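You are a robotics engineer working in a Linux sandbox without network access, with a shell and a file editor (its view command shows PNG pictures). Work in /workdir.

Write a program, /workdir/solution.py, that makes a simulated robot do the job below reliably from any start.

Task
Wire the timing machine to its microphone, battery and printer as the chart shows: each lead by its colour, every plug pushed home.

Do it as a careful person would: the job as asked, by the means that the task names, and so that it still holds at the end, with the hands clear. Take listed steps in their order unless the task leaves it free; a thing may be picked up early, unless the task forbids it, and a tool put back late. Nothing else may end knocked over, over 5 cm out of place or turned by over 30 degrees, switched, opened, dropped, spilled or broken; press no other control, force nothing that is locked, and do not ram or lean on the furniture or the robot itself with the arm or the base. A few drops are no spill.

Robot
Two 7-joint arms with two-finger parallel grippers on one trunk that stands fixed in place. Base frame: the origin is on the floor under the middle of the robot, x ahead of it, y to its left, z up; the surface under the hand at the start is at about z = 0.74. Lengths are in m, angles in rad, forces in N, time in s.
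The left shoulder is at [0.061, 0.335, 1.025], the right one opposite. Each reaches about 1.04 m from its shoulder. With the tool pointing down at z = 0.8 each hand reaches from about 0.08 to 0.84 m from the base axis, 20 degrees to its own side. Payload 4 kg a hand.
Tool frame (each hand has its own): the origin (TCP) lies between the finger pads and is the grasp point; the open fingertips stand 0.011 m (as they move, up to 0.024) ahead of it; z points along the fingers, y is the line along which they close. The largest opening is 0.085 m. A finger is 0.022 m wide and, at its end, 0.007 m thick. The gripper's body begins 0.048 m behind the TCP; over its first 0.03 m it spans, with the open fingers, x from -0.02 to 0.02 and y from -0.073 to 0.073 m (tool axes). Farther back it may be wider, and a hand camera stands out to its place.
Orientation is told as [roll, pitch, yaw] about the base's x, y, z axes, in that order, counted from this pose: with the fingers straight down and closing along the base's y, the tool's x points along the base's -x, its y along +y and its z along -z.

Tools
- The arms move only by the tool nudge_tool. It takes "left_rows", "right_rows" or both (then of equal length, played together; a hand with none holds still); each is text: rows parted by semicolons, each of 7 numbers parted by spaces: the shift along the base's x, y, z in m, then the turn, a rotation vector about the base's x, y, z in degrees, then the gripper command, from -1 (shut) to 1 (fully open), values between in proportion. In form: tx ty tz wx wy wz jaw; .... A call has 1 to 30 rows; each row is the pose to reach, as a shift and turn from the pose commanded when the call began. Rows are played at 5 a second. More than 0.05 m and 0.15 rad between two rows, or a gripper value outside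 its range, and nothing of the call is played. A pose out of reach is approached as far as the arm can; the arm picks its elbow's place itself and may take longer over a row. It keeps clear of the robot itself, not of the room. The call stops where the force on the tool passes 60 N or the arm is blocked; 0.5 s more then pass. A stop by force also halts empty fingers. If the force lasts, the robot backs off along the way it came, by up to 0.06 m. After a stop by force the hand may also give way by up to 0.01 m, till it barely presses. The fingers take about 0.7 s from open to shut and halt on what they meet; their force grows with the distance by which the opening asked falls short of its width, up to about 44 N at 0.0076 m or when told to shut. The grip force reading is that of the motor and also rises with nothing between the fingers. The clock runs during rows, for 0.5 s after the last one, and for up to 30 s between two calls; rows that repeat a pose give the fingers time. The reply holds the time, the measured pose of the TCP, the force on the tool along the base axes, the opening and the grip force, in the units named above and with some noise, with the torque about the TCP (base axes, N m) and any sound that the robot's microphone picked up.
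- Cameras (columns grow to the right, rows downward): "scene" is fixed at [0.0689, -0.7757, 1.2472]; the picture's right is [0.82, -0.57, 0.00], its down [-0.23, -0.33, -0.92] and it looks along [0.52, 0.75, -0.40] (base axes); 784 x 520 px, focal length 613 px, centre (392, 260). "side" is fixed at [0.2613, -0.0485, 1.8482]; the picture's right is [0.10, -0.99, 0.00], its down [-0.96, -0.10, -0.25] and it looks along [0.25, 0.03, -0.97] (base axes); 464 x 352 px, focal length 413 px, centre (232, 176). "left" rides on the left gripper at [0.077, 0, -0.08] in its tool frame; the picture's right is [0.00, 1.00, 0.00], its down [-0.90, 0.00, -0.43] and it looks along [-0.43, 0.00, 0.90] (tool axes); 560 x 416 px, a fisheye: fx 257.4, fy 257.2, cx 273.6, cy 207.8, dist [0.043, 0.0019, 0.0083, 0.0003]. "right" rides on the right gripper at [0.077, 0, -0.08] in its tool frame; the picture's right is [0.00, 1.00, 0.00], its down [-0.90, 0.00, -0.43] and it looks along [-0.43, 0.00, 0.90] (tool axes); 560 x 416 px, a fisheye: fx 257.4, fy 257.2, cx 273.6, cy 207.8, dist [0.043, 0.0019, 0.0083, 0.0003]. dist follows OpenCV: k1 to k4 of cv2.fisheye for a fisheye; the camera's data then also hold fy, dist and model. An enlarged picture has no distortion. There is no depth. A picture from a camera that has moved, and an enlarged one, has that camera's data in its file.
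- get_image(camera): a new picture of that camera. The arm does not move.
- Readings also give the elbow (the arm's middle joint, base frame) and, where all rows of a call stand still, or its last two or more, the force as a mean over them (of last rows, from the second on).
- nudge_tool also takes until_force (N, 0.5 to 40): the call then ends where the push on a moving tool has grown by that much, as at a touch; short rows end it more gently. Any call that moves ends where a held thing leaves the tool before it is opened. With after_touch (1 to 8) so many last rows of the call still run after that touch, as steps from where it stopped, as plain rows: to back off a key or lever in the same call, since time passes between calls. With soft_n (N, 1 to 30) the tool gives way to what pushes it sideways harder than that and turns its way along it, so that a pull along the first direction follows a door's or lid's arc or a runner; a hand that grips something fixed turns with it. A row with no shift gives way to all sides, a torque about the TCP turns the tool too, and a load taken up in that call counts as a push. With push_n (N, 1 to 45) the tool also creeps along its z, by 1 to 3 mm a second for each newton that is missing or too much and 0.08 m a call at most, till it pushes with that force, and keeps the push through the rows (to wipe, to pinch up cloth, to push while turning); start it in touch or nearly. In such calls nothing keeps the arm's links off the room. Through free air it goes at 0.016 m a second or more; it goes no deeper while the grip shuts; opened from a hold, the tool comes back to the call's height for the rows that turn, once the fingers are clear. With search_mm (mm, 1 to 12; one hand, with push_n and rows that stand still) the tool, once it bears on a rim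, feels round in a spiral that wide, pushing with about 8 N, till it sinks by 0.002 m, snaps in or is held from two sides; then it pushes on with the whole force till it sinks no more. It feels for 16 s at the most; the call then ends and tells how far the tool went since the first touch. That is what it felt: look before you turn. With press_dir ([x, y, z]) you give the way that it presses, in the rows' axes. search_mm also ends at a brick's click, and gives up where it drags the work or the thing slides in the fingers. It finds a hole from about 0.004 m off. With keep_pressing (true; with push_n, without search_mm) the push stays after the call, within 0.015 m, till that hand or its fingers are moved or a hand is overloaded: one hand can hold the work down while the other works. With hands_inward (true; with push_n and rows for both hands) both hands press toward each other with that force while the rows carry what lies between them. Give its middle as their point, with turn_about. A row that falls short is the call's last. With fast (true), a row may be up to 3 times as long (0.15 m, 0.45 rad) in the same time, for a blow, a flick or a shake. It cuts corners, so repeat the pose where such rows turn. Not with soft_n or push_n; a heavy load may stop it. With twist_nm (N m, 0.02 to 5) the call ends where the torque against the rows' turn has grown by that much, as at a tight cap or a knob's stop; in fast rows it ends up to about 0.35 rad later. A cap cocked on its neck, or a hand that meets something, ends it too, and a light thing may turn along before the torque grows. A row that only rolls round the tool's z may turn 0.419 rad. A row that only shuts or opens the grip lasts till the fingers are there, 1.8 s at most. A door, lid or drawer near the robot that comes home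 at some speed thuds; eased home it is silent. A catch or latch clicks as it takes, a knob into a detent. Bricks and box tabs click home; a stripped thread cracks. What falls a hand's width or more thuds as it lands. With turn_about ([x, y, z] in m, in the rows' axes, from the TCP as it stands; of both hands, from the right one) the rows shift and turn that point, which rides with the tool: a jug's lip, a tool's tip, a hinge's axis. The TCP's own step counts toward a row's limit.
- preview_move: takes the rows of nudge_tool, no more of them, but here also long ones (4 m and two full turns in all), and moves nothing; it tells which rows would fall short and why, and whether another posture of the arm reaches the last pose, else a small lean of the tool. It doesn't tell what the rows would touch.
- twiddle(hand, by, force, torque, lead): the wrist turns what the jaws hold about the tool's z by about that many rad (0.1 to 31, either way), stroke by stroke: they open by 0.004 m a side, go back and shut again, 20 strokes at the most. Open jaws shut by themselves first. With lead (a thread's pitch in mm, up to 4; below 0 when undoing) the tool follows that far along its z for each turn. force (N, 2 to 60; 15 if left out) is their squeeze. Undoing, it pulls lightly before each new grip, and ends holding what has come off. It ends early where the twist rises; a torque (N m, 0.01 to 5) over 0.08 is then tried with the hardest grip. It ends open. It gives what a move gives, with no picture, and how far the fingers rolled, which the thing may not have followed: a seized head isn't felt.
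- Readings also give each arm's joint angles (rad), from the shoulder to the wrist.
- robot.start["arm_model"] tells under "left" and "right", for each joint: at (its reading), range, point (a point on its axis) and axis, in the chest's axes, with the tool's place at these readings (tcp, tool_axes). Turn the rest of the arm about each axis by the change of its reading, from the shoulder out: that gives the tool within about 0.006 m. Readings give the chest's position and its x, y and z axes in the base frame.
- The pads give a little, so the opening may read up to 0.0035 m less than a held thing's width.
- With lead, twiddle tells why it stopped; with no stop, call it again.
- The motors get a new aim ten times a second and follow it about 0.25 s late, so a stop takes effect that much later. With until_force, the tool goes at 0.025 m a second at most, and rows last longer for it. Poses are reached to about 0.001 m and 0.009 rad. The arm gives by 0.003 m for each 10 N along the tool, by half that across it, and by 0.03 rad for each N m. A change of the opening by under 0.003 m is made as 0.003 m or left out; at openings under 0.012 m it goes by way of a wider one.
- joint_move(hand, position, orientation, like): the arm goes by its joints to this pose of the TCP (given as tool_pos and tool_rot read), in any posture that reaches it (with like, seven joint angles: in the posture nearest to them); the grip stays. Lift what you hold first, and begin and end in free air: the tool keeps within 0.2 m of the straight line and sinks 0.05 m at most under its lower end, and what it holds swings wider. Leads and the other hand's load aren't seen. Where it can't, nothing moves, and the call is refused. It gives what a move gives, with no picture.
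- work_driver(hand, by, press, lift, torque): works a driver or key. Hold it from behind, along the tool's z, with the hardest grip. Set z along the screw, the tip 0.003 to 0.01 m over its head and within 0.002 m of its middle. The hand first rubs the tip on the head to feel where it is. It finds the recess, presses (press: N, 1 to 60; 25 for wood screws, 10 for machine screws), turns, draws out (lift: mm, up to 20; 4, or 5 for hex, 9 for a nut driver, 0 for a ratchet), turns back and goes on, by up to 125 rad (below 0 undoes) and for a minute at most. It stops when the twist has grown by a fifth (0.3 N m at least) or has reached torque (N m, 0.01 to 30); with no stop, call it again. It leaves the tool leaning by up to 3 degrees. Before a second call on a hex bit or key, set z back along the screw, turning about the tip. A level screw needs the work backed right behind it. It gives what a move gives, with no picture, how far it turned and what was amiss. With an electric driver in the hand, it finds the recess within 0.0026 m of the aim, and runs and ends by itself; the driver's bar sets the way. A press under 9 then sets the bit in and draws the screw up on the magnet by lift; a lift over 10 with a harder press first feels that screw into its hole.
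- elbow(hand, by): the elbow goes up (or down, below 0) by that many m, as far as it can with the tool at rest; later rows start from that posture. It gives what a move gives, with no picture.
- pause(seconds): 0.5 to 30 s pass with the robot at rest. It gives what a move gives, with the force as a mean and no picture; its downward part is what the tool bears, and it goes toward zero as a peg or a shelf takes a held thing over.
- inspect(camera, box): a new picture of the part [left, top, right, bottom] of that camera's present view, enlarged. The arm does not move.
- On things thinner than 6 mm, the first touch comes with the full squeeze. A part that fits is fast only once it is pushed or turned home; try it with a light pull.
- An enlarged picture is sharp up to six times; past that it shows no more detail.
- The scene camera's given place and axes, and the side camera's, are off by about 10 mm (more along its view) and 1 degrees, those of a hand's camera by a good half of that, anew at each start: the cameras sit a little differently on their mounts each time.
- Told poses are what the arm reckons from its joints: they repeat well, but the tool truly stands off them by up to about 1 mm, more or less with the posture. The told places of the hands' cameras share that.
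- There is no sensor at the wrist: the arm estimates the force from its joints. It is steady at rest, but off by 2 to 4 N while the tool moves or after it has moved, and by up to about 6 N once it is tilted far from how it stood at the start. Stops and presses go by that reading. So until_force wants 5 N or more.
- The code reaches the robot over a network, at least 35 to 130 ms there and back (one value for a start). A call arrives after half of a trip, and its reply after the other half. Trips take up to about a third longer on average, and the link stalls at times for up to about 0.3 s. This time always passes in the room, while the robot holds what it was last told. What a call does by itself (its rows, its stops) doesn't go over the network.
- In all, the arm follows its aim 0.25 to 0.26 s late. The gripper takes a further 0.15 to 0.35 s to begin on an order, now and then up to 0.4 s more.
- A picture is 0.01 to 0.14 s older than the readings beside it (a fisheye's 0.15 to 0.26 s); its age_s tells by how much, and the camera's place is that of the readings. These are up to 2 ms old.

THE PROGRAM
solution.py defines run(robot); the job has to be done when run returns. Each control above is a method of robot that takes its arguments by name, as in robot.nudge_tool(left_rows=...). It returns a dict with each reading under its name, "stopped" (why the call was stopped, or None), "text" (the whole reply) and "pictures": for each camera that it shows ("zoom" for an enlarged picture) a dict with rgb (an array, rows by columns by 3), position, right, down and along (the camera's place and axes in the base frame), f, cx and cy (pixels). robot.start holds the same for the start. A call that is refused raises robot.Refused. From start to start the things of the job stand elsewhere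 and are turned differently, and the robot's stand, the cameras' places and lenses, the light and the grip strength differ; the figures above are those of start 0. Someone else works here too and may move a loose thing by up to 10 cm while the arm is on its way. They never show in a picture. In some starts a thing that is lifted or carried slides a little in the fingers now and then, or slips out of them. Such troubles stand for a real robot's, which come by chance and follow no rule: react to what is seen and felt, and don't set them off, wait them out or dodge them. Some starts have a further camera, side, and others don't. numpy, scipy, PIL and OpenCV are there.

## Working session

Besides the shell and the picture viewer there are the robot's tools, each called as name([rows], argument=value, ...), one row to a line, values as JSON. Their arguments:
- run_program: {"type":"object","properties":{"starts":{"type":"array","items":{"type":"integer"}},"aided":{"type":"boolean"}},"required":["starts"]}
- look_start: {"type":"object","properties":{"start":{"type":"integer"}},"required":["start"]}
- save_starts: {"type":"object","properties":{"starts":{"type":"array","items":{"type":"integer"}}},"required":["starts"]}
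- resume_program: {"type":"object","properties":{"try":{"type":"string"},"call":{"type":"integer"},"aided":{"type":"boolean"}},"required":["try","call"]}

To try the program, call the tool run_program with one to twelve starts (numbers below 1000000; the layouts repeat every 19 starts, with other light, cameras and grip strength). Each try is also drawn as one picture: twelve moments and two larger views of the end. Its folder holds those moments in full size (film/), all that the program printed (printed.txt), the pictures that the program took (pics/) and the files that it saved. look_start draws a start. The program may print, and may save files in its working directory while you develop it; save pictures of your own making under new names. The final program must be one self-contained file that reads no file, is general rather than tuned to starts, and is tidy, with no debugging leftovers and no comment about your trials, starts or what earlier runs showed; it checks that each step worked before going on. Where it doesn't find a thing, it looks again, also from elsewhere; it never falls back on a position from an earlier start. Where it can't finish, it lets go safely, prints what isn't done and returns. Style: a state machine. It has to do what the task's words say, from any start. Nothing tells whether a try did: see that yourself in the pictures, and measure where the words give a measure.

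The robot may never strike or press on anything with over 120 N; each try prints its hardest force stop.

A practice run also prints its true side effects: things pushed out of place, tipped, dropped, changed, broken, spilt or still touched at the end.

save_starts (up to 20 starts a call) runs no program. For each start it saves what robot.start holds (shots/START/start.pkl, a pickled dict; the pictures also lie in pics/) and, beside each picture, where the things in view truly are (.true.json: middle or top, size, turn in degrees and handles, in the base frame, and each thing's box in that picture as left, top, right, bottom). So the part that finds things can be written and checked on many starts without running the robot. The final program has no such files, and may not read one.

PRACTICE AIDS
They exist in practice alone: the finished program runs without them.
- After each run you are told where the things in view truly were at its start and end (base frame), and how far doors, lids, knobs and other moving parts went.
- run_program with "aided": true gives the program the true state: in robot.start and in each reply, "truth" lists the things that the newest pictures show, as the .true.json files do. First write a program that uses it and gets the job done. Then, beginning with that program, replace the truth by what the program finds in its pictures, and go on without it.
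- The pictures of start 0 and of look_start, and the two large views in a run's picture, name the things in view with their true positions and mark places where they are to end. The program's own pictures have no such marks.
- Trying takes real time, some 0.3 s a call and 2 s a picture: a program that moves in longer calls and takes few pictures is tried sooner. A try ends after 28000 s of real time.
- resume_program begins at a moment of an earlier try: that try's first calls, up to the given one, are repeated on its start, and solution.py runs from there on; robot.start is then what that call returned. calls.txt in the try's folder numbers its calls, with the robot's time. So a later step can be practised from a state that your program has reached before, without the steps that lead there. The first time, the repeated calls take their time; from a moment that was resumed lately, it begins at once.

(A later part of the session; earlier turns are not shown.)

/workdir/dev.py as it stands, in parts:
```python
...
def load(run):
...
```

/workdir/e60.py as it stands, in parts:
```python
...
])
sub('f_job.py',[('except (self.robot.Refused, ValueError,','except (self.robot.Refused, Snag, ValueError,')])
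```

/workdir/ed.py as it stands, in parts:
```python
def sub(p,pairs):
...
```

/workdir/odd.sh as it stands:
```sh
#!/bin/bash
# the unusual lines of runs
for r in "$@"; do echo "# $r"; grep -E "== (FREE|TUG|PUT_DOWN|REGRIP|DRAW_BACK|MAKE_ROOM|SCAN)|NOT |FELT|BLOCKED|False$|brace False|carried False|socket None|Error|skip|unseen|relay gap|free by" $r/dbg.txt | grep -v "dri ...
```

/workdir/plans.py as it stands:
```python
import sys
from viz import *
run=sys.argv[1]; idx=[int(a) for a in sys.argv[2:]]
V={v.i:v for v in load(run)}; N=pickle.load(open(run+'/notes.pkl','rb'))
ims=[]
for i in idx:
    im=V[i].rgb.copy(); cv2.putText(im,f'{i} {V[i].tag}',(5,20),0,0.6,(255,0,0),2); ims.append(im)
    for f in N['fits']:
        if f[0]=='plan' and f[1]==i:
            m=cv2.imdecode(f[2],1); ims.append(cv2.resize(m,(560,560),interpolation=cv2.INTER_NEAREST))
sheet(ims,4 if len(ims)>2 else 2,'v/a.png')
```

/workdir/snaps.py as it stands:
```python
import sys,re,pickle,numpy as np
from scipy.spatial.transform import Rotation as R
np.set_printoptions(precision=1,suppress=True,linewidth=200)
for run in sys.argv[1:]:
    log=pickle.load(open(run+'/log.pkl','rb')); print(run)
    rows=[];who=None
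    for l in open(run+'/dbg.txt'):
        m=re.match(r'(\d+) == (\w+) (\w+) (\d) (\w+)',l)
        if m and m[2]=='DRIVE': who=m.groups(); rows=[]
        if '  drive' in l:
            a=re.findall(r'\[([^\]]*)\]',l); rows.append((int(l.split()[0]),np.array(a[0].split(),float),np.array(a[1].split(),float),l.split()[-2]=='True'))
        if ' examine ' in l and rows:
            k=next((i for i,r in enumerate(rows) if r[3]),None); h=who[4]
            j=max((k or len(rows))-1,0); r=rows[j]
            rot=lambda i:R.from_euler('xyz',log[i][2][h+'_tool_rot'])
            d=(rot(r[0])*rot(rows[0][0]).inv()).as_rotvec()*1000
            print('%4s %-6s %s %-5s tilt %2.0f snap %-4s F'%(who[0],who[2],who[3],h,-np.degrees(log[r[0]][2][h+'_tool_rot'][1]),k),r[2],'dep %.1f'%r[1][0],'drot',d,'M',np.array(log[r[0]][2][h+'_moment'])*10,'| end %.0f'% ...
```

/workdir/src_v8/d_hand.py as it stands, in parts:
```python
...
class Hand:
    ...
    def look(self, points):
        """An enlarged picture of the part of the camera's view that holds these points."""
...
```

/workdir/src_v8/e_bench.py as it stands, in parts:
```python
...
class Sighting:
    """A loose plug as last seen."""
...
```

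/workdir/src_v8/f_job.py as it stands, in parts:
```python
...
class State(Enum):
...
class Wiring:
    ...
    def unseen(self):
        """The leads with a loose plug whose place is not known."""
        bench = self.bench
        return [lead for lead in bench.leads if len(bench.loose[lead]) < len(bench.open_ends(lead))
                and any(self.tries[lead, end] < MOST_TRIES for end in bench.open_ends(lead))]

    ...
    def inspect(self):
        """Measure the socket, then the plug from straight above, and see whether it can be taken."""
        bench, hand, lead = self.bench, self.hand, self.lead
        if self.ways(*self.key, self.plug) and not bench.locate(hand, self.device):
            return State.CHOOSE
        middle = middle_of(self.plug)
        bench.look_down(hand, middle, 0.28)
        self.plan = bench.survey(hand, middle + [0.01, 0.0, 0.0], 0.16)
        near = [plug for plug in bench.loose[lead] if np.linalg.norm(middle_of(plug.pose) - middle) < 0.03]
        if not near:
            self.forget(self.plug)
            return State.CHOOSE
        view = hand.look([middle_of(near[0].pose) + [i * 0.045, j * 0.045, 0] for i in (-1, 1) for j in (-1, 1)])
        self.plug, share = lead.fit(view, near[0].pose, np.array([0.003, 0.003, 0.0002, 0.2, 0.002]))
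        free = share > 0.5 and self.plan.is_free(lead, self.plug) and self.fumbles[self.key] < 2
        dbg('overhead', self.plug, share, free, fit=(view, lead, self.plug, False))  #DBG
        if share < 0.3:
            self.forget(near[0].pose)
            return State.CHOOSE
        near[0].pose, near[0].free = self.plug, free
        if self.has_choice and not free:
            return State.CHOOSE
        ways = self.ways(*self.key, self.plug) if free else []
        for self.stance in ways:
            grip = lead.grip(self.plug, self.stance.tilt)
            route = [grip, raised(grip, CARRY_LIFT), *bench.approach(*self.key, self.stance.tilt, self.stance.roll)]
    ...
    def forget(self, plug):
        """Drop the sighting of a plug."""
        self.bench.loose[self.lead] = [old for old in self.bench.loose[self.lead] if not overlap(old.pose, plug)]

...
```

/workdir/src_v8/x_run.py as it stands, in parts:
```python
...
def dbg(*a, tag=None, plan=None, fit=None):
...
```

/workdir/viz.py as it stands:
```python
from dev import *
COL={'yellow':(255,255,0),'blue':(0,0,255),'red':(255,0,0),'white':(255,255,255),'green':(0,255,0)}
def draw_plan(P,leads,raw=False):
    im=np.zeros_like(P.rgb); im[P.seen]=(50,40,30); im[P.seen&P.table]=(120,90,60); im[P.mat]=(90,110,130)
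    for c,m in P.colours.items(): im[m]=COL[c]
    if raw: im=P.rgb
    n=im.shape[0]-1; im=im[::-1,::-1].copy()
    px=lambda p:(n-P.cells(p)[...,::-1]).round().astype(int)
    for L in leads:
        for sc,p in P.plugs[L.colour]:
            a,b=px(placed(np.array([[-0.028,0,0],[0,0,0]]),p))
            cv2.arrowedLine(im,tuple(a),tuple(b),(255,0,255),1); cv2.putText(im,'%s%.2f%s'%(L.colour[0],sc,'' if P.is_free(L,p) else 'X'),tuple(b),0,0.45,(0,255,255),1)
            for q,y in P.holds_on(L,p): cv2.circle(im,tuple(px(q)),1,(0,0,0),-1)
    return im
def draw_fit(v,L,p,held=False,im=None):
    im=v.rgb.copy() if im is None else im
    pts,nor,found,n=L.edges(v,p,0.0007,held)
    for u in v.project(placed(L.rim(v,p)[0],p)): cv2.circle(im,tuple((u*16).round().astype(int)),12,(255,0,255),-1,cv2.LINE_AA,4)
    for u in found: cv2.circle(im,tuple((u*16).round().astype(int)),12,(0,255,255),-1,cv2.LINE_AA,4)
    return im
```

```bash
cd /workdir && python3 - <<'E'
from ed import sub
sub('f_job.py',[
('''        if not near:
            self.forget(self.plug)
            return State.CHOOSE
        view = hand.look(''','''        if not near:
            if lead not in self.unseen():
                return State.CHOOSE
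            # A plug whose colour does not tell in this view may still be known by its whole outline.
            near = [Sighting(self.plug, 0.0, False)]
            bench.loose[lead] += near
            dbg('BY OUTLINE')  #DBG
        view = hand.look('''),
('        if share < 0.3:\n','        if share < (0.3 if near[0].score else 0.8):\n')])
E
sed -i 's/|relay gap|free by/|relay gap|free by|SNAG|BY OUTLINE/' odd.sh; ./mk.sh; grep -n "def inspect" -A28 src/f_job.py | cut -c1-140; rm -rf src_v8; cp -r src src_v8
```

```text
263:    def inspect(self):
264-        """Measure the socket, then the plug from straight above, and see whether it can be taken."""
265-        bench, hand, lead = self.bench, self.hand, self.lead
266-        if self.ways(*self.key, self.plug) and not bench.locate(hand, self.device):
267-            return State.CHOOSE
268-        middle = middle_of(self.plug)
269-        bench.look_down(hand, middle, 0.28)
270-        self.plan = bench.survey(hand, middle + [0.01, 0.0, 0.0], 0.16)
271-        near = [plug for plug in bench.loose[lead] if np.linalg.norm(middle_of(plug.pose) - middle) < 0.03]
272-        if not near:
273-            if lead not in self.unseen():
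274-                return State.CHOOSE
275-            # A plug whose colour does not tell in this view may still be known by its whole outline.
276-            near = [Sighting(self.plug, 0.0, False)]
277-            bench.loose[lead] += near
278-            dbg('BY OUTLINE')  #DBG
279-        view = hand.look([middle_of(near[0].pose) + [i * 0.045, j * 0.045, 0] for i in (-1, 1) for j in (-1, 1)])
280-        self.plug, share = lead.fit(view, near[0].pose, np.array([0.003, 0.003, 0.0002, 0.2, 0.002]))
281-        free = share > 0.5 and self.plan.is_free(lead, self.plug) and self.fumbles[self.key] < 2
282-        dbg('overhead', self.plug, share, free, fit=(view, lead, self.plug, False))  #DBG
283-        if share < (0.3 if near[0].score else 0.8):
284-            self.forget(near[0].pose)
285-            return State.CHOOSE
286-        near[0].pose, near[0].free = self.plug, free
287-        if self.has_choice and not free:
288-            return State.CHOOSE
289-        ways = self.ways(*self.key, self.plug) if free else []
290-        for self.stance in ways:
291-            grip = lead.grip(self.plug, self.stance.tilt)
```

run_program(starts=[87,75,76,77,78,79,80,81,83,84,85,86])

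```text
start 87: the program ran to its end; ended at 1395 s after 855 calls; force stops 0; side effects: none; picture: runs/030_start87/film.png
truly, at the start (base frame, m): yellow lead middle [0.351, 0.3, 0.743]; yellow plug middle [0.434, 0.381, 0.746], turned -67.0 degrees; yellow plug middle [0.467, 0.304, 0.746], turned -67.0 degrees; blue lead middle [0.349, 0.158, 0.743]; blue plug middle [0.463, 0.157, 0.746], turned -112.0 degrees; blue plug middle [0.431, 0.079, 0.746], turned -112.0 degrees; red lead middle [0.396, 0.096, 0.744]; red plug middle [0.508, 0.106, 0.746], turned -107.0 degrees; red plug middle [0.483, 0.025, 0.746], turned -107.0 degrees; white lead middle [0.37, -0.111, 0.744]; white plug middle [0.445, -0.028, 0.745], turned -64.0 degrees; white plug middle [0.482, -0.103, 0.745], turned -64.0 degrees; green lead middle [0.315, -0.2, 0.743]; green plug middle [0.421, -0.164, 0.746], turned -95.0 degrees; green plug middle [0.417, -0.247, 0.746], turned -94.0 degrees; timing machine middle [0.612, 0.132, 0.811], turned -95.0 degrees
truly, at the end (base frame, m): yellow lead middle [0.479, 0.297, 0.761]; yellow plug middle [0.598, 0.355, 0.78], turned -93.0 degrees; yellow plug middle [0.561, 0.211, 0.78], turned -95.0 degrees; blue lead middle [0.468, 0.246, 0.761]; blue plug middle [0.587, 0.303, 0.78], turned -92.0 degrees; blue plug middle [0.548, 0.163, 0.78], turned -96.0 degrees; red lead middle [0.454, 0.044, 0.76]; red plug middle [0.542, 0.112, 0.78], turned -94.0 degrees; red plug middle [0.562, -0.024, 0.78], turned -91.0 degrees; white lead middle [0.475, -0.068, 0.762]; white plug middle [0.537, 0.061, 0.78], turned -91.0 degrees; white plug middle [0.576, -0.173, 0.78], turned -97.0 degrees; green lead middle [0.473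, -0.129, 0.76]; green plug middle [0.562, -0.076, 0.78], turned -90.0 degrees; green plug middle [0.57, -0.225, 0.779], turned -98.0 degrees; black seal ring middle [0.61, -0.651, 0.758], turned -90.0 degrees
All ten plugs are home.

start 75: the program ran to its end; ended at 1317 s after 790 calls; force stops 0; side effects: none; picture: runs/030_start75/film.png
truly, at the start (base frame, m): yellow lead middle [0.338, 0.336, 0.743]; yellow plug middle [0.446, 0.38, 0.746], turned -89.0 degrees; yellow plug middle [0.447, 0.296, 0.746], turned -89.0 degrees; blue lead middle [0.36, 0.16, 0.743]; blue plug middle [0.459, 0.218, 0.746], turned -81.0 degrees; blue plug middle [0.471, 0.135, 0.746], turned -81.0 degrees; red lead middle [0.378, 0.062, 0.743]; red plug middle [0.484, 0.1, 0.746], turned -92.0 degrees; red plug middle [0.481, 0.016, 0.746], turned -92.0 degrees; white lead middle [0.394, -0.052, 0.743]; white plug middle [0.505, -0.033, 0.745], turned -103.0 degrees; white plug middle [0.487, -0.115, 0.745], turned -103.0 degrees; green lead middle [0.309, -0.117, 0.742]; green plug middle [0.418, -0.142, 0.746], turned -125.0 degrees; green plug middle [0.37, -0.211, 0.746], turned -125.0 degrees; battery pack middle [0.619, -0.048, 0.775], turned -86.0 degrees
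truly, at the end (base frame, m): yellow lead middle [0.52, 0.302, 0.763]; yellow plug middle [0.64, 0.367, 0.78], turned -95.0 degrees; yellow plug middle [0.592, 0.213, 0.78], turned -85.0 degrees; blue lead middle [0.51, 0.248, 0.76]; blue plug middle [0.627, 0.316, 0.78], turned -95.0 degrees; blue plug middle [0.588, 0.162, 0.78], turned -86.0 degrees; red lead middle [0.47, 0.048, 0.76]; red plug middle [0.591, 0.112, 0.78], turned -85.0 degrees; red plug middle [0.544, -0.028, 0.779], turned -86.0 degrees; white lead middle [0.488, -0.051, 0.77]; white plug middle [0.595, 0.062, 0.78], turned -85.0 degrees; white plug middle [0.551, -0.173, 0.78], turned -87.0 degrees; green lead middle [0.453, -0.158, 0.76]; green plug middle [0.548, -0.08, 0.78], turned -85.0 degrees; green plug middle [0.555, -0.224, 0.78], turned -87.0 degrees; black seal ring middle [0.61, -0.651, 0.758], turned -90.0 degrees
All ten plugs are home.

start 76: the program ran to its end; ended at 1139 s after 688 calls; force stops 0; side effects: none; picture: runs/030_start76/film.png
truly, at the start (base frame, m): yellow lead middle [0.413, 0.278, 0.743]; yellow plug middle [0.522, 0.316, 0.746], turned -92.0 degrees; yellow plug middle [0.519, 0.232, 0.746], turned -92.0 degrees; blue lead middle [0.414, 0.135, 0.743]; blue plug middle [0.526, 0.153, 0.746], turned -103.0 degrees; blue plug middle [0.508, 0.071, 0.746], turned -103.0 degrees; red lead middle [0.422, -0.05, 0.743]; red plug middle [0.511, 0.018, 0.746], turned -74.0 degrees; red plug middle [0.533, -0.063, 0.746], turned -74.0 degrees; white lead middle [0.43, -0.166, 0.743]; white plug middle [0.536, -0.129, 0.745], turned -93.0 degrees; white plug middle [0.532, -0.213, 0.745], turned -93.0 degrees; green lead middle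 [0.357, -0.309, 0.742]; green plug middle [0.452, -0.248, 0.746], turned -80.0 degrees; green plug middle [0.467, -0.331, 0.746], turned -80.0 degrees; timing machine middle [0.689, 0.042, 0.811], turned -87.0 degrees
truly, at the end (base frame, m): yellow lead middle [0.524, 0.188, 0.764]; yellow plug middle [0.625, 0.263, 0.78], turned -93.0 degrees; yellow plug middle [0.627, 0.114, 0.78], turned -87.0 degrees; blue lead middle [0.518, 0.137, 0.76]; blue plug middle [0.614, 0.211, 0.78], turned -93.0 degrees; blue plug middle [0.621, 0.064, 0.78], turned -88.0 degrees; red lead middle [0.533, -0.069, 0.76]; red plug middle [0.622, 0.013, 0.78], turned -86.0 degrees; red plug middle [0.64, -0.133, 0.78], turned -85.0 degrees; white lead middle [0.55, -0.152, 0.764]; white plug middle [0.624, -0.037, 0.78], turned -87.0 degrees; white plug middle [0.651, -0.266, 0.78], turned -101.0 degrees; green lead middle [0.544, -0.249, 0.761]; green plug middle [0.646, -0.185, 0.78], turned -84.0 degrees; green plug middle [0.642, -0.317, 0.78], turned -100.0 degrees; strip printer middle [0.72, -0.305, 0.787], turned -101.0 degrees
All ten plugs are home.

start 77: the program ran to its end; ended at 1125 s after 680 calls; force stops 0; side effects: none; picture: runs/030_start77/film.png
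truly, at the start (base frame, m): yellow lead middle [0.324, 0.349, 0.743]; yellow plug middle [0.44, 0.363, 0.746], turned -104.0 degrees; yellow plug middle [0.419, 0.282, 0.746], turned -104.0 degrees; blue lead middle [0.407, 0.191, 0.743]; blue plug middle [0.506, 0.247, 0.746], turned -82.0 degrees; blue plug middle [0.517, 0.163, 0.746], turned -82.0 degrees; red lead middle [0.397, 0.037, 0.743]; red plug middle [0.494, 0.095, 0.746], turned -81.0 degrees; red plug middle [0.507, 0.012, 0.746], turned -81.0 degrees; white lead middle [0.337, -0.112, 0.744]; white plug middle [0.411, -0.028, 0.745], turned -63.0 degrees; white plug middle [0.448, -0.103, 0.745], turned -65.0 degrees; green lead middle [0.395, -0.181, 0.743]; green plug middle [0.506, -0.176, 0.746], turned -110.0 degrees; green plug middle [0.479, -0.256, 0.746], turned -110.0 degrees; timing machine middle [0.633, 0.152, 0.811], turned -84.0 degrees
truly, at the end (base frame, m): yellow lead middle [0.461, 0.288, 0.765]; yellow plug middle [0.556, 0.365, 0.78], turned -92.0 degrees; yellow plug middle [0.57, 0.222, 0.78], turned -85.0 degrees; blue lead middle [0.456, 0.236, 0.76]; blue plug middle [0.545, 0.314, 0.78], turned -91.0 degrees; blue plug middle [0.566, 0.172, 0.78], turned -87.0 degrees; red lead middle [0.473, 0.05, 0.76]; red plug middle [0.569, 0.121, 0.78], turned -85.0 degrees; red plug middle [0.577, -0.014, 0.78], turned -91.0 degrees; white lead middle [0.485, -0.046, 0.761]; white plug middle [0.573, 0.072, 0.78], turned -84.0 degrees; white plug middle [0.565, -0.166, 0.779], turned -91.0 degrees; green lead middle [0.474, -0.139, 0.76]; green plug middle [0.576, -0.066, 0.78], turned -91.0 degrees; green plug middle [0.566, -0.218, 0.78], turned -90.0 degrees; microphone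 stand middle [0.615, 0.337, 0.797], turned -92.0 degrees
All ten plugs are home.

start 78: the program ran to its end; ended at 1077 s after 662 calls; force stops 0; side effects: none; picture: runs/030_start78/film.png
truly, at the start (base frame, m): yellow lead middle [0.265, 0.433, 0.743]; yellow plug middle [0.378, 0.461, 0.746], turned -98.0 degrees; yellow plug middle [0.367, 0.377, 0.746], turned -98.0 degrees; blue lead middle [0.27, 0.236, 0.743]; blue plug middle [0.375, 0.279, 0.746], turned -90.0 degrees; blue plug middle [0.376, 0.195, 0.746], turned -90.0 degrees; red lead middle [0.292, 0.126, 0.744]; red plug middle [0.402, 0.152, 0.746], turned -98.0 degrees; red plug middle [0.39, 0.069, 0.746], turned -98.0 degrees; white lead middle [0.273, 0.076, 0.743]; white plug middle [0.38, 0.111, 0.745], turned -94.0 degrees; white plug middle [0.374, 0.027, 0.745], turned -94.0 degrees; green lead middle [0.26, -0.133, 0.743]; green plug middle [0.364, -0.091, 0.746], turned -90.0 degrees; green plug middle [0.364, -0.175, 0.746], turned -90.0 degrees; battery pack middle [0.55, -0.004, 0.775], turned -95.0 degrees
truly, at the end (base frame, m): yellow lead middle [0.384, 0.337, 0.764]; yellow plug middle [0.492, 0.402, 0.78], turned -94.0 degrees; yellow plug middle [0.481, 0.263, 0.78], turned -89.0 degrees; blue lead middle [0.375, 0.285, 0.76]; blue plug middle [0.479, 0.35, 0.78], turned -94.0 degrees; blue plug middle [0.473, 0.214, 0.78], turned -90.0 degrees; red lead middle [0.376, 0.096, 0.761]; red plug middle [0.472, 0.163, 0.78], turned -89.0 degrees; red plug middle [0.479, 0.029, 0.78], turned -96.0 degrees; white lead middle [0.378, 0.005, 0.763]; white plug middle [0.472, 0.113, 0.78], turned -88.0 degrees; white plug middle [0.457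, -0.121, 0.78], turned -105.0 degrees; green lead middle [0.363, -0.079, 0.76]; green plug middle [0.474, -0.023, 0.78], turned -95.0 degrees; green plug middle [0.444, -0.171, 0.78], turned -105.0 degrees; microphone stand middle [0.55, 0.371, 0.797], turned -95.0 degrees
All ten plugs are home.

start 79: the program ran to its end; ended at 1226 s after 708 calls; force stops 0; side effects: none; picture: runs/030_start79/film.png
truly, at the start (base frame, m): yellow lead middle [0.353, 0.326, 0.743]; yellow plug middle [0.469, 0.333, 0.747], turned -108.0 degrees; yellow plug middle [0.443, 0.253, 0.746], turned -108.0 degrees; blue lead middle [0.446, 0.342, 0.743]; blue plug middle [0.558, 0.361, 0.746], turned -102.0 degrees; blue plug middle [0.54, 0.279, 0.746], turned -102.0 degrees; red lead middle [0.446, 0.085, 0.744]; red plug middle [0.536, 0.151, 0.746], turned -78.0 degrees; red plug middle [0.557, 0.07, 0.746], turned -76.0 degrees; white lead middle [0.435, 0.061, 0.743]; white plug middle [0.537, 0.115, 0.745], turned -81.0 degrees; white plug middle [0.539, 0.031, 0.745], turned -84.0 degrees; green lead middle [0.444, -0.131, 0.743]; green plug middle [0.548, -0.088, 0.746], turned -89.0 degrees; green plug middle [0.549, -0.172, 0.746], turned -89.0 degrees; microphone stand middle [0.674, 0.395, 0.797], turned -87.0 degrees
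truly, at the end (base frame, m): yellow lead middle [0.524, 0.348, 0.765]; yellow plug middle [0.617, 0.419, 0.78], turned -88.0 degrees; yellow plug middle [0.637, 0.276, 0.78], turned -91.0 degrees; blue lead middle [0.518, 0.292, 0.76]; blue plug middle [0.611, 0.367, 0.78], turned -88.0 degrees; blue plug middle [0.627, 0.227, 0.78], turned -92.0 degrees; red lead middle [0.52, 0.104, 0.761]; red plug middle [0.624, 0.176, 0.779], turned -90.0 degrees; red plug middle [0.613, 0.027, 0.78], turned -89.0 degrees; white lead middle [0.523, 0.018, 0.764]; white plug middle [0.623, 0.126, 0.78], turned -90.0 degrees; white plug middle [0.596, -0.105, 0.78], turned -96.0 degrees; green lead middle [0.503, -0.082, 0.76]; green plug middle [0.614, -0.025, 0.78], turned -88.0 degrees; green plug middle [0.591, -0.157, 0.78], turned -96.0 degrees; microphone stand middle [0.678, 0.396, 0.797], turned -88.0 degrees
All ten plugs are home.

start 80: the program ran to its end; ended at 1042 s after 644 calls; force stops 0; side effects: none; picture: runs/030_start80/film.png
truly, at the start (base frame, m): yellow lead middle [0.382, 0.347, 0.743]; yellow plug middle [0.488, 0.396, 0.746], turned -86.0 degrees; yellow plug middle [0.493, 0.312, 0.746], turned -86.0 degrees; blue lead middle [0.406, 0.212, 0.743]; blue plug middle [0.512, 0.253, 0.746], turned -90.0 degrees; blue plug middle [0.512, 0.169, 0.746], turned -90.0 degrees; red lead middle [0.337, 0.167, 0.744]; red plug middle [0.445, 0.198, 0.746], turned -95.0 degrees; red plug middle [0.437, 0.114, 0.746], turned -96.0 degrees; white lead middle [0.403, -0.101, 0.743]; white plug middle [0.476, -0.076, 0.745], turned -63.0 degrees; white plug middle [0.514, -0.151, 0.745], turned -63.0 degrees; green lead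 middle [0.309, -0.139, 0.742]; green plug middle [0.421, -0.134, 0.746], turned -110.0 degrees; green plug middle [0.393, -0.213, 0.746], turned -110.0 degrees; timing machine middle [0.611, 0.137, 0.811], turned -91.0 degrees
truly, at the end (base frame, m): yellow lead middle [0.457, 0.285, 0.764]; yellow plug middle [0.561, 0.356, 0.78], turned -87.0 degrees; yellow plug middle [0.559, 0.215, 0.78], turned -92.0 degrees; blue lead middle [0.451, 0.235, 0.761]; blue plug middle [0.555, 0.304, 0.78], turned -87.0 degrees; blue plug middle [0.549, 0.165, 0.78], turned -92.0 degrees; red lead middle [0.45, 0.048, 0.76]; red plug middle [0.545, 0.115, 0.779], turned -91.0 degrees; red plug middle [0.553, -0.016, 0.78], turned -90.0 degrees; white lead middle [0.474, -0.043, 0.766]; white plug middle [0.544, 0.065, 0.78], turned -91.0 degrees; white plug middle [0.559, -0.169, 0.78], turned -82.0 degrees; green lead middle [0.463, -0.151, 0.761]; green plug middle [0.554, -0.068, 0.78], turned -89.0 degrees; green plug middle [0.567, -0.22, 0.78], turned -82.0 degrees; microphone stand middle [0.622, 0.333, 0.797], turned -87.0 degrees
All ten plugs are home.

start 81: the program ran to its end; ended at 1041 s after 616 calls; force stops 0; side effects: none; picture: runs/030_start81/film.png
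truly, at the start (base frame, m): yellow lead middle [0.43, 0.382, 0.743]; yellow plug middle [0.546, 0.383, 0.746], turned -111.0 degrees; yellow plug middle [0.516, 0.304, 0.747], turned -111.0 degrees; blue lead middle [0.486, 0.287, 0.743]; blue plug middle [0.594, 0.325, 0.746], turned -92.0 degrees; blue plug middle [0.59, 0.241, 0.746], turned -92.0 degrees; red lead middle [0.402, 0.186, 0.743]; red plug middle [0.511, 0.213, 0.746], turned -98.0 degrees; red plug middle [0.5, 0.129, 0.746], turned -98.0 degrees; white lead middle [0.405, -0.005, 0.743]; white plug middle [0.499, 0.055, 0.745], turned -80.0 degrees; white plug middle [0.514, -0.027, 0.745], turned -80.0 degrees; green lead middle [0.483, -0.309, 0.743]; green plug middle [0.547, -0.216, 0.746], turned -57.0 degrees; green plug middle [0.593, -0.286, 0.746], turned -57.0 degrees; microphone stand middle [0.701, 0.323, 0.797], turned -87.0 degrees
truly, at the end (base frame, m): yellow lead middle [0.541, 0.278, 0.764]; yellow plug middle [0.641, 0.346, 0.78], turned -87.0 degrees; yellow plug middle [0.649, 0.212, 0.78], turned -94.0 degrees; blue lead middle [0.534, 0.23, 0.76]; blue plug middle [0.635, 0.293, 0.78], turned -87.0 degrees; blue plug middle [0.637, 0.163, 0.78], turned -95.0 degrees; red lead middle [0.521, 0.054, 0.761]; red plug middle [0.631, 0.113, 0.78], turned -94.0 degrees; red plug middle [0.608, -0.024, 0.78], turned -93.0 degrees; white lead middle [0.54, -0.054, 0.762]; white plug middle [0.626, 0.062, 0.78], turned -91.0 degrees; white plug middle [0.62, -0.172, 0.78], turned -86.0 degrees; green lead middle [0.517, -0.155, 0.761]; green plug middle [0.605, -0.076, 0.78], turned -92.0 degrees; green plug middle [0.624, -0.224, 0.78], turned -86.0 degrees; black seal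 ring middle [0.66, -0.651, 0.758], turned -90.0 degrees
All ten plugs are home.

start 83: the program ran to its end; ended at 1106 s after 685 calls; force stops 0; side effects: none; picture: runs/030_start83/film.png
truly, at the start (base frame, m): yellow lead middle [0.32, 0.332, 0.743]; yellow plug middle [0.383, 0.429, 0.746], turned -55.0 degrees; yellow plug middle [0.432, 0.36, 0.746], turned -54.0 degrees; blue lead middle [0.317, 0.217, 0.743]; blue plug middle [0.398, 0.297, 0.746], turned -67.0 degrees; blue plug middle [0.431, 0.22, 0.746], turned -67.0 degrees; red lead middle [0.318, 0.116, 0.743]; red plug middle [0.422, 0.158, 0.746], turned -90.0 degrees; red plug middle [0.422, 0.074, 0.746], turned -90.0 degrees; white lead middle [0.386, 0.043, 0.744]; white plug middle [0.49, 0.07, 0.745], turned -94.0 degrees; white plug middle [0.484, -0.013, 0.745], turned -94.0 degrees; green lead middle [0.25, -0.073, 0.742]; green plug middle [0.346, -0.016, 0.746], turned -82.0 degrees; green plug middle [0.359, -0.099, 0.746], turned -82.0 degrees; microphone stand middle [0.571, 0.385, 0.797], turned -80.0 degrees
truly, at the end (base frame, m): yellow lead middle [0.395, 0.336, 0.763]; yellow plug middle [0.498, 0.411, 0.78], turned -80.0 degrees; yellow plug middle [0.499, 0.272, 0.78], turned -89.0 degrees; blue lead middle [0.395, 0.281, 0.76]; blue plug middle [0.498, 0.359, 0.78], turned -82.0 degrees; blue plug middle [0.491, 0.222, 0.78], turned -88.0 degrees; red lead middle [0.415, 0.093, 0.761]; red plug middle [0.491, 0.172, 0.78], turned -88.0 degrees; red plug middle [0.534, 0.031, 0.78], turned -96.0 degrees; white lead middle [0.435, 0.0, 0.763]; white plug middle [0.492, 0.121, 0.78], turned -86.0 degrees; white plug middle [0.546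, -0.109, 0.78], turned -94.0 degrees; green lead middle [0.438, -0.09, 0.76]; green plug middle [0.529, -0.02, 0.78], turned -95.0 degrees; green plug middle [0.543, -0.161, 0.779], turned -93.0 degrees; microphone stand middle [0.561, 0.396, 0.797], turned -81.0 degrees
All ten plugs are home.

start 84: the program ran to its end; ended at 1143 s after 709 calls; force stops 0; side effects: none; picture: runs/030_start84/film.png
truly, at the start (base frame, m): yellow lead middle [0.346, 0.166, 0.743]; yellow plug middle [0.45, 0.216, 0.746], turned -86.0 degrees; yellow plug middle [0.457, 0.132, 0.746], turned -86.0 degrees; blue lead middle [0.325, 0.03, 0.743]; blue plug middle [0.431, 0.071, 0.746], turned -90.0 degrees; blue plug middle [0.43, -0.013, 0.746], turned -90.0 degrees; red lead middle [0.333, -0.137, 0.743]; red plug middle [0.413, -0.058, 0.746], turned -67.0 degrees; red plug middle [0.445, -0.135, 0.746], turned -67.0 degrees; white lead middle [0.342, -0.253, 0.746]; white plug middle [0.439, -0.2, 0.745], turned -85.0 degrees; white plug middle [0.447, -0.283, 0.745], turned -85.0 degrees; green lead middle [0.231, -0.268, 0.74]; green plug middle [0.328, -0.213, 0.746], turned -83.0 degrees; green plug middle [0.339, -0.296, 0.746], turned -83.0 degrees; battery pack middle [0.585, -0.198, 0.775], turned -90.0 degrees
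truly, at the end (base frame, m): yellow lead middle [0.418, 0.136, 0.761]; yellow plug middle [0.518, 0.206, 0.78], turned -82.0 degrees; yellow plug middle [0.525, 0.076, 0.78], turned -93.0 degrees; blue lead middle [0.414, 0.087, 0.761]; blue plug middle [0.517, 0.154, 0.78], turned -82.0 degrees; blue plug middle [0.514, 0.027, 0.78], turned -92.0 degrees; red lead middle [0.413, -0.096, 0.76]; red plug middle [0.51, -0.023, 0.78], turned -92.0 degrees; red plug middle [0.511, -0.172, 0.78], turned -91.0 degrees; white lead middle [0.435, -0.189, 0.766]; white plug middle [0.508, -0.073, 0.78], turned -91.0 degrees; white plug middle [0.535, -0.303, 0.78], turned -96.0 degrees; green lead middle [0.422, -0.292, 0.761]; green plug middle [0.511, -0.224, 0.78], turned -90.0 degrees; green plug middle [0.531, -0.355, 0.78], turned -95.0 degrees; strip printer middle [0.607, -0.335, 0.787], turned -95.0 degrees
All ten plugs are home.

start 85: the program ran to its end; ended at 1111 s after 666 calls; force stops 0; side effects: none; picture: runs/030_start85/film.png
truly, at the start (base frame, m): yellow lead middle [0.469, 0.201, 0.743]; yellow plug middle [0.551, 0.284, 0.746], turned -66.0 degrees; yellow plug middle [0.584, 0.207, 0.746], turned -64.0 degrees; blue lead middle [0.453, 0.091, 0.743]; blue plug middle [0.564, 0.119, 0.746], turned -93.0 degrees; blue plug middle [0.553, 0.05, 0.746], turned -94.0 degrees; red lead middle [0.535, -0.103, 0.743]; red plug middle [0.643, -0.083, 0.746], turned -99.0 degrees; red plug middle [0.629, -0.167, 0.746], turned -105.0 degrees; white lead middle [0.538, -0.094, 0.745]; white plug middle [0.639, -0.05, 0.745], turned -89.0 degrees; white plug middle [0.643, -0.134, 0.745], turned -90.0 degrees; green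 lead middle [0.521, -0.289, 0.743]; green plug middle [0.634, -0.282, 0.746], turned -109.0 degrees; green plug middle [0.607, -0.361, 0.746], turned -109.0 degrees
truly, at the end (base frame, m): yellow lead middle [0.616, 0.202, 0.761]; yellow plug middle [0.728, 0.279, 0.78], turned -81.0 degrees; yellow plug middle [0.704, 0.117, 0.78], turned -96.0 degrees; blue lead middle [0.61, 0.156, 0.761]; blue plug middle [0.727, 0.227, 0.78], turned -81.0 degrees; blue plug middle [0.69, 0.069, 0.78], turned -97.0 degrees; red lead middle [0.588, -0.072, 0.762]; red plug middle [0.684, 0.018, 0.78], turned -95.0 degrees; red plug middle [0.672, -0.125, 0.78], turned -88.0 degrees; white lead middle [0.607, -0.131, 0.767]; white plug middle [0.678, -0.031, 0.779], turned -96.0 degrees; white plug middle [0.701, -0.269, 0.78], turned -115.0 degrees; green lead middle [0.578, -0.235, 0.761]; green plug middle [0.673, -0.176, 0.78], turned -89.0 degrees; green plug middle [0.68, -0.317, 0.78], turned -115.0 degrees
All ten plugs are home.

start 86: the program ran to its end; ended at 1094 s after 681 calls; force stops 0; side effects: none; picture: runs/030_start86/film.png
truly, at the start (base frame, m): yellow lead middle [0.442, 0.278, 0.743]; yellow plug middle [0.545, 0.332, 0.746], turned -84.0 degrees; yellow plug middle [0.555, 0.248, 0.746], turned -84.0 degrees; blue lead middle [0.392, 0.107, 0.743]; blue plug middle [0.5, 0.144, 0.746], turned -93.0 degrees; blue plug middle [0.496, 0.06, 0.746], turned -93.0 degrees; red lead middle [0.385, -0.085, 0.744]; red plug middle [0.465, -0.008, 0.746], turned -63.0 degrees; red plug middle [0.492, -0.067, 0.746], turned -62.0 degrees; white lead middle [0.403, -0.163, 0.743]; white plug middle [0.512, -0.151,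 0.745], turned -107.0 degrees; white plug middle [0.493, -0.23, 0.745], turned -105.0 degrees; green lead middle [0.307, -0.166, 0.742]; green plug middle [0.418, -0.162, 0.746], turned -105.0 degrees; green plug middle [0.391, -0.243, 0.746], turned -116.0 degrees; battery pack middle [0.627, -0.143, 0.775], turned -84.0 degrees
truly, at the end (base frame, m): yellow lead middle [0.49, 0.189, 0.764]; yellow plug middle [0.605, 0.259, 0.78], turned -92.0 degrees; yellow plug middle [0.577, 0.113, 0.78], turned -83.0 degrees; blue lead middle [0.485, 0.137, 0.761]; blue plug middle [0.595, 0.207, 0.78], turned -91.0 degrees; blue plug middle [0.575, 0.063, 0.78], turned -84.0 degrees; red lead middle [0.467, -0.056, 0.76]; red plug middle [0.579, 0.012, 0.78], turned -83.0 degrees; red plug middle [0.551, -0.125, 0.78], turned -85.0 degrees; white lead middle [0.488, -0.147, 0.767]; white plug middle [0.585, -0.037, 0.78], turned -83.0 degrees; white plug middle [0.57, -0.259, 0.78], turned -92.0 degrees; green lead middle [0.463, -0.25, 0.761]; green plug middle [0.556, -0.177, 0.78], turned -84.0 degrees; green plug middle [0.569, -0.311, 0.78], turned -92.0 degrees; strip printer middle [0.644, -0.287, 0.787], turned -92.0 degrees
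All ten plugs are home.
```

```bash
cd /workdir; ./odd.sh runs/030_start* | sed 's/ None None None//g; s/free by [a-z]* \[[^;]*;//g; s/overhead \[[^]]*\]/oh/g; s/[0-9]* relay gap 0.00[234];//g' | cut -c1-900; python3 snaps.py runs/030_start* | awk '{print $NF}' | sort -g | awk '{a[NR]=$1} END{print NR,a[1],a[2],a[int(NR/2)],a[NR-12],a[NR]}'
```

```text
# runs/030_start75
68 == MAKE_ROOM;88 == SCAN None None left;110 FELT left [0.449 0.218 0.839] [0.45 0.218 0.84 ] [-1.3 -1.1 -0.7];111 carried False 0. [-131.075 -101.376 39.924] [-1.26 -1.02 -0.37];112 == SCAN blue 0 left;438 == REGRIP blue 1 right;559 brace False [-0.024 0.057 0.114] [ 0.272 0.813 -0.515] [0.163 0.488 0.857];607 oh 1.0000 False;609 BY OUTLINE;610 oh 0.3451 False;610 == SCAN white 0 right;619 oh 1.0000 False;619 == FREE yellow 1 left;620 700 oh 0.6500 False;700 == FREE white 0 left;701 
# runs/030_start76
68 == SCAN;344 == SCAN red 0 right;409 oh 0.8354 False;438 == DRAW_BACK white 1 left;522 oh 0.7540 False;522 == FREE green 0 left;525 602 oh 0.8832 False;602 == FREE white 0 right;603 
# runs/030_start77
68 == SCAN;354 oh 0.9000 False;464 oh 0.9932 False;579 oh 0.8931 False;579 == FREE yellow 1 left;580 
# runs/030_start78
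25 skip (0.22, -25, 22, -20);66 == SCAN;438 == FREE blue 0 left;439 445 relay gap 0.015;507 == FREE yellow 1 left;508 514 relay gap 0.013;
# runs/030_start79
22 skip (0.16, 0, 2, 0);23 skip (0.22, -25, 22, -20);64 == SCAN;528 FELT left [0.561 0.362 0.835] [0.561 0.362 0.835] [ 2.2 -0.4 -0.1];529 carried False 0. [-5.028 -2.893 39.854] [ 2.17 -0.57 -0.03];530 == SCAN blue 0 left;539 == FREE yellow 1 left;540 546 relay gap 0.013;577 FELT left [0.58 0.364 0.829] [0.58 0.365 0.834] [ 4.4 -2.2 -1.2];578 carried False 0. [13.415 -0.049 40.162] [ 2.6 -2.75 -1.57];579 == SCAN blue 0 left;
# runs/030_start80
25 skip (0.22, -25, 22, -20);66 == SCAN;
# runs/030_start81
25 skip (0.22, -25, 22, -20);66 == SCAN;540 == SCAN yellow 0 left;
# runs/030_start83
25 skip (0.22, -25, 22, -20);66 == MAKE_ROOM;85 == SCAN None None left;534 oh 0.9871 False;594 oh 0.9935 False;594 == FREE blue 0 right;595 
# runs/030_start84
68 == SCAN;193 oh 1.0000 False;384 == DRAW_BACK white 1 left;389 == DRAW_BACK white 1 left;394 == DRAW_BACK white 1 left;541 oh 1.0000 False;541 == FREE blue 1 right;542 611 oh 1.0000 False;611 == FREE blue 0 right;612 
# runs/030_start85
25 skip (0.22, -25, 22, -20);66 == MAKE_ROOM;90 == SCAN None None left;
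# runs/030_start86
68 == MAKE_ROOM;87 == SCAN None None left;502 == DRAW_BACK white 1 left;506 == DRAW_BACK white 1 left;510 == DRAW_BACK white 1 left;539 == FREE white 0 right;540 
# runs/030_start87
25 skip (0.22, -25, 22, -20);66 == MAKE_ROOM;85 == SCAN None None left;273 oh 1.0000 False;534 == SCAN white 0 right;573 oh 0.9172 False;573 == FREE green 0 left;574 583 FELT left [ 0.464 -0.143 0.825] [ 0.444 -0.169 0.825] [ 3.2 -0.7 0.2];584 FELT left [ 0.46 -0.152 0.823] [ 0.444 -0.169 0.825] [ 2.1 -0.2 -1.6];586 == SCAN green 0 left;587 SNAG left [ 0.461 -0.153 0.849] [ 3.3 -1.8 -1.8];595 oh 1.0000 False;595 == FREE red 0 left;595 == TUG red 0 left;598 674 oh 0.8966 False;674 == FREE green 0 left;674 == TUG green 0 left;679 686 FELT right [ 0.36 -0.158 0.773] [ 0.351 -0.158 0.773] [ 0.5 -0.3 0.4];687 FELT right [ 0.357 -0.159 0.774] [ 0.351 -0.158 0.773] [4.1 1.5 0.2];689 == SCAN green 0 right;700 oh 0.7903 False;700 == FREE green 0 left;701 783 == REGRIP white 1 left;
134 runs/030_start75 runs/030_start76 0.44 0.964 3.413
```

```bash
cd /workdir && sed -n '/^10[0-9] /p;/^11[0-2] /p' runs/030_start75/dbg.txt | grep -v survey | cut -c1-130; sed -n '/^5[12][0-9] /p;/^5[67][0-9] /p' runs/030_start79/dbg.txt | grep -v survey | cut -c1-130; python3 - <<'E'
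import pickle
for run,idx in (('030_start75',(107,108,109,110,111)),('030_start79',(526,527,528,529,575,576,577,578))):
    L=pickle.load(open(f'runs/{run}/log.pkl','rb'))
    for i in idx:
        n,kw,r,tag=L[i]
        if 'left_tool_pos' in r: print(i,n,tag,r['time_s'],r['left_tool_pos'],r['left_finger_gap'],r['left_contact_force'],r.get('heard'),(r['stopped'] or '')[:90])
E
```

```text
100 stance left [20.  0.] 1
100 == GRASP blue 0 left
104 near [ 1.764 -0.163 -0.833] [0.015 0.875] 1.0000
107 descend [ 0.119  0.543 -0.19 ] [-0.62 -1.16  0.9 ]
109 held 0.015 [-0.595 -0.163 -0.249] [ 0.    -0.479] 0.9559
109 == CARRY blue 0 left
110 FELT left [0.449 0.218 0.839] [0.45  0.218 0.84 ] [-1.3 -1.1 -0.7]
111 carried False 0. [-131.075 -101.376   39.924] [-1.26 -1.02 -0.37]
112 == CHOOSE blue 0 left
112 == SCAN blue 0 left
511 locate timing machine 0 [ 0.64   0.2   -0.023 -0.   ] [ 2.303 -1.581  0.93  -0.009]
512 examine blue 1 [ 0.339 -0.22  -0.193] [ 0.014 -0.014] 0.9844
512 == CHOOSE blue 1 right
512 [(np.float64(0.0), 'yellow', 1), (np.float64(-3.0), 'blue', 0)]
512 == INSPECT blue 0 left
514 locate microphone 0 [0.624 0.393 0.033 0.   ] [ 0.283 -0.198  0.053  0.007]
517 overhead [0.587 0.365 0.746 0.153 0.   ] 1.0000 True
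518 stance left [34.  0.] 2
518 == GRASP blue 0 left
522 near [ 0.271  0.468 -0.234] [-0.116  0.854] 1.0000
525 descend [-0.272 -0.262 -0.009] [ 2.42 -0.59  0.06]
527 held 0.015 [ 0.32   0.185 -0.423] [-0.    -0.267] 1.0000
527 == CARRY blue 0 left
528 FELT left [0.561 0.362 0.835] [0.561 0.362 0.835] [ 2.2 -0.4 -0.1]
529 carried False 0. [-5.028 -2.893 39.854] [ 2.17 -0.57 -0.03]
563 locate microphone 0 [0.624 0.393 0.034 0.   ] [-0.162  0.107  0.421  0.007]
566 overhead [0.604 0.374 0.746 0.373 0.   ] 1.0000 True
567 stance left [34.  0.] 2
567 == GRASP blue 0 left
571 near [ 0.086  0.237 -0.327] [-0.011  0.814] 1.0000
574 descend [ 0.244  0.156 -0.425] [ 0.89 -0.22  1.65]
576 held 0.015 [-0.491  0.152 -0.137] [ 0.009 -0.547] 1.0000
576 == CARRY blue 0 left
577 FELT left [0.58  0.364 0.829] [0.58  0.365 0.834] [ 4.4 -2.2 -1.2]
578 carried False 0. [13.415 -0.049 40.162] [ 2.6  -2.75 -1.57]
579 == CHOOSE blue 0 left
579 == SCAN blue 0 left
107 nudge_tool GRASP blue 159.4 [0.4496, 0.2179, 0.7665] 0.0228 [-0.7, -1.1, 0.9] None 
108 nudge_tool GRASP blue 161.1 [0.4496, 0.2179, 0.7666] 0.015 [-0.7, -1.2, 1.4] None 
110 nudge_tool CARRY blue 164.6 [0.4486, 0.2178, 0.8389] 0.0 [-1.3, -1.1, -0.7] None stopped in row 8 (left hand): the held thing left the tool; the commanded pose is now the 
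111 nudge_tool CARRY blue 165.8 [0.4499, 0.2174, 0.8392] 0.0 [-1.1, -1.0, -0.2] None 
526 nudge_tool GRASP blue 912.7 [0.5606, 0.3616, 0.7677] 0.0149 [2.5, -0.7, 0.4] None 
528 nudge_tool CARRY blue 916.2 [0.5607, 0.3619, 0.8352] 0.0 [2.2, -0.4, -0.1] None stopped in row 7 (left hand): the held thing left the tool; the commanded pose is now the 
529 nudge_tool CARRY blue 917.4 [0.5607, 0.362, 0.8351] 0.0 [2.2, -0.6, 0.0] None 
575 nudge_tool GRASP blue 1007.5 [0.58, 0.3649, 0.7671] 0.0149 [1.3, 0.0, 1.5] None 
577 nudge_tool CARRY blue 1010.7 [0.5797, 0.3643, 0.8292] 0.0 [4.4, -2.2, -1.2] None stopped in row 6 (left hand): the held thing left the tool; the commanded pose is now the 
578 nudge_tool CARRY blue 1011.9 [0.5797, 0.365, 0.835] 0.0 [2.6, -2.8, -1.6] None 
```

```bash
cd /workdir && for r in 030_start84 030_start86 030_start76 029_start67; do echo "# $r"; awk '/== INSPECT white 1/{p=1;s=""} p{s=s"\n"$0} /== RELEASE white 1/{if(p)print s;p=0}' runs/$r/dbg.txt | grep "stance\|held\|socket\|entry\|before" | cut -c1-130; done
```

```text
# 030_start84
361 stance left [34.  0.] 12
370 held 0.016 [-0.618  0.011 -1.192] [ 0.02  -0.346] 0.9857
380 socket [-0.203 -0.67  -0.713] 0.9296
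380 held 0.016 [-0.382  0.015 -0.627] [0.013 2.446] 1.0000
383   before [-2.76  -0.865 -0.144] [ 0.046 -0.327]
384 entry (0, 0) [ 0.662 -0.183  0.429] [ 9.664 -3.112 -4.22 ] False
388   before [-2.439  0.577  1.602] [0.264 0.246]
389 entry (0, 1.2) [ 0.79  -0.544  1.009] [ 8.662 -3.893 -0.78 ] False
393   before [-2.727 -0.549 -1.571] [-0.189 -0.155]
394 entry (0, -1.2) [ 0.741 -0.416 -0.521] [ 2.86  -0.909 -1.73 ] True
397   before [-2.917  1.212  0.202] [-0.453  0.246]
398 entry (1.2, 0) [ 2.068 -0.308  0.907] [ 8.282 -2.508 -3.27 ] False
# 030_start86
479 stance left [27.  0.] 12
488 held 0.016 [-0.127  0.334 -0.707] [0.012 0.024] 1.0000
498 socket [-0.349 -0.629 -0.911] 0.8873
498 held 0.016 [-0.32   0.353 -0.623] [ 0.03  -0.131] 1.0000
501   before [-2.612  0.902 -0.733] [ 0.009 -0.03 ]
502 entry (0, 0) [ 0.224 -0.156 -0.529] [-0.909 -1.856  0.11 ] True
505   before [-2.464  0.216  1.295] [ 0.129 -0.202]
506 entry (0, 1.2) [ 0.908 -0.264  1.15 ] [ 2.444 -2.653 -0.23 ] True
509   before [-2.771 -0.285 -0.828] [-0.053 -0.259]
510 entry (0, -1.2) [ 0.272 -0.252 -0.482] [ 1.772  0.689 -1.07 ] True
513   before [-3.409  1.608 -0.01 ] [0.415 0.027]
514 entry (1.2, 0) [ 1.975 -0.054 -0.077] [ 9.38  -3.121  0.53 ] False
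# 030_start76
415 stance left [34.  0.] 12
424 held 0.016 [-0.839  0.116 -0.826] [-0.002 -3.583] 1.0000
434 socket [-0.116 -0.189 -0.404] 0.9276
434 held 0.016 [-0.871  0.124 -0.798] [ 0.001 -3.613] 1.0000
437   before [-2.727 -0.431 -1.158] [-0.414 -0.027]
438 entry (0, 0) [ 0.063 -1.095 -0.574] [ 0.515 -1.744 -0.52 ] True
441   before [-3.288  0.317  1.295] [0.057 0.087]
442 entry (0, 1.2) [ 2.08  -0.419  0.858] [-0.23   1.585 -1.66 ] True
# 029_start67
493 stance left [27.  0.] 12
502 held 0.016 [-0.603  0.346  0.197] [0.014 0.593] 1.0000
512 socket [-0.301 -0.642 -0.643] 0.9011
512 held 0.016 [-0.699  0.33   0.182] [0.034 0.357] 1.0000
515   before [-3.119 -0.16   0.02 ] [-0.389  0.172]
516 entry (0, 0) [-0.332 -0.168  0.596] [ 1.113 -1.057 -1.73 ] True
519   before [-3.574  0.304  1.373] [-0.065  0.057]
520 entry (0, 1.2) [3.431 0.134 0.865] [ 7.762 -4.236 -1.56 ] False
```

```bash
cd /workdir && sed -n '/^5[6-9][0-9] /p;/^6[0-1][0-9] /p;/^6[7-9][0-9] /p;/^7[01][0-9] /p' runs/030_start87/dbg.txt | grep -v "^[0-9]*   \|np.float\|locate" | cut -c1-150 | sed 's/\(survey [a-z]*\).*/\1/' | tr '\n' ';' | sed 's/  */ /g' | cut -c1-3000; python3 plans.py runs/030_start87 572 594 673 699
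```

```text
560 survey left;564 survey right;568 survey left;568 == CHOOSE white 0 right;568 == INSPECT green 0 left;572 survey left;573 overhead [ 0.525 -0.175 0.745 -0.825 -0. ] 0.9172 False;573 == FREE green 0 left;573 free [ 0.525 -0.175 0.745 -0.825 -0. ] [ 0.51 -0.191 0.746 -0.3 0. ] 2;574 free by left [ 0.478 -0.122 0.745] -0.8683 0.0000 0.0140 0.0000;579 descend [-0.536 -0.247 -0.077] [-0.85 -0.08 2.6 ];580 relay gap 0.003;583 FELT left [ 0.464 -0.143 0.825] [ 0.444 -0.169 0.825] [ 3.2 -0.7 0.2];584 FELT left [ 0.46 -0.152 0.823] [ 0.444 -0.169 0.825] [ 2.1 -0.2 -1.6];586 == CHOOSE green 0 left;586 == SCAN green 0 left;587 SNAG left [ 0.461 -0.153 0.849] [ 3.3 -1.8 -1.8];592 survey left;592 == CHOOSE green 0 left;592 == INSPECT red 0 left;594 survey left;595 overhead [ 0.548 0.101 0.745 -0.996 0. ] 1.0000 False;595 == FREE red 0 left;595 free [ 0.548 0.101 0.745 -0.996 0. ] [ 0.51 0.104 0.746 -0.3 0. ] 3;595 == TUG red 0 left;597 survey left;597 tug 30;598 free by left [0.442 0.154 0.745] 0.9460 0.0000 0.0140 0.0000;603 descend [ 0.17 0.449 -0.077] [ 0.54 -0.75 1.47];604 relay gap 0.002;607 == CHOOSE red 0 left;607 == INSPECT red 0 left;613 survey left;613 == CHOOSE red 0 left;613 == INSPECT red 0 right;619 survey right;673 survey left;674 overhead [ 0.54 -0.183 0.745 -0.503 -0. ] 0.8966 False;674 == FREE green 0 left;674 free [ 0.54 -0.183 0.745 -0.503 -0. ] [ 0.53 -0.122 0.746 -0.3 0. ] 0;674 == TUG green 0 left;678 survey right;678 tug 27;679 free by right [ 0.421 -0.12 0.745] 0.4917 0.0000 0.0140 0.0000;684 descend [-0.077 0.083 0.204] [0.32 0.79 0.76];685 relay gap 0.003;686 FELT right [ 0.36 -0.158 0.773] [ 0.351 -0.158 0.773] [ 0.5 -0.3 0.4];687 FELT right [ 0.357 -0.159 0.774] [ 0.351 -0.158 0.773] [4.1 1.5 0.2];689 == CHOOSE green 0 right;689 == SCAN green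 0 right;693 survey right;693 == CHOOSE green 0 right;693 [(16.5, 'green', 0)];693 == INSPECT green 0 left;699 survey left;700 overhead [ 0.5 -0.148 0.745 0.491 0. ] 0.7903 False;700 == FREE green 0 left;700 free [ 0.5 -0.148 0.745 0.491 0. ] [ 0.507 -0.095 0.746 0.3 0. ] 13;701 free by left [ 0.452 -0.172 0.745] 0.4036 0.0000 0.0140 0.0000;706 descend [ 0.14 0.212 -0.277] [ 0.16 -2.42 1.03];707 relay gap 0.002;712 == CHOOSE green 0 left;712 [(9.0, 'green', 0)];712 == INSPECT green 0 left;718 survey left;719 overhead [ 0.51 -0.102 0.745 0.566 -0. ] 0.9206 True;
```

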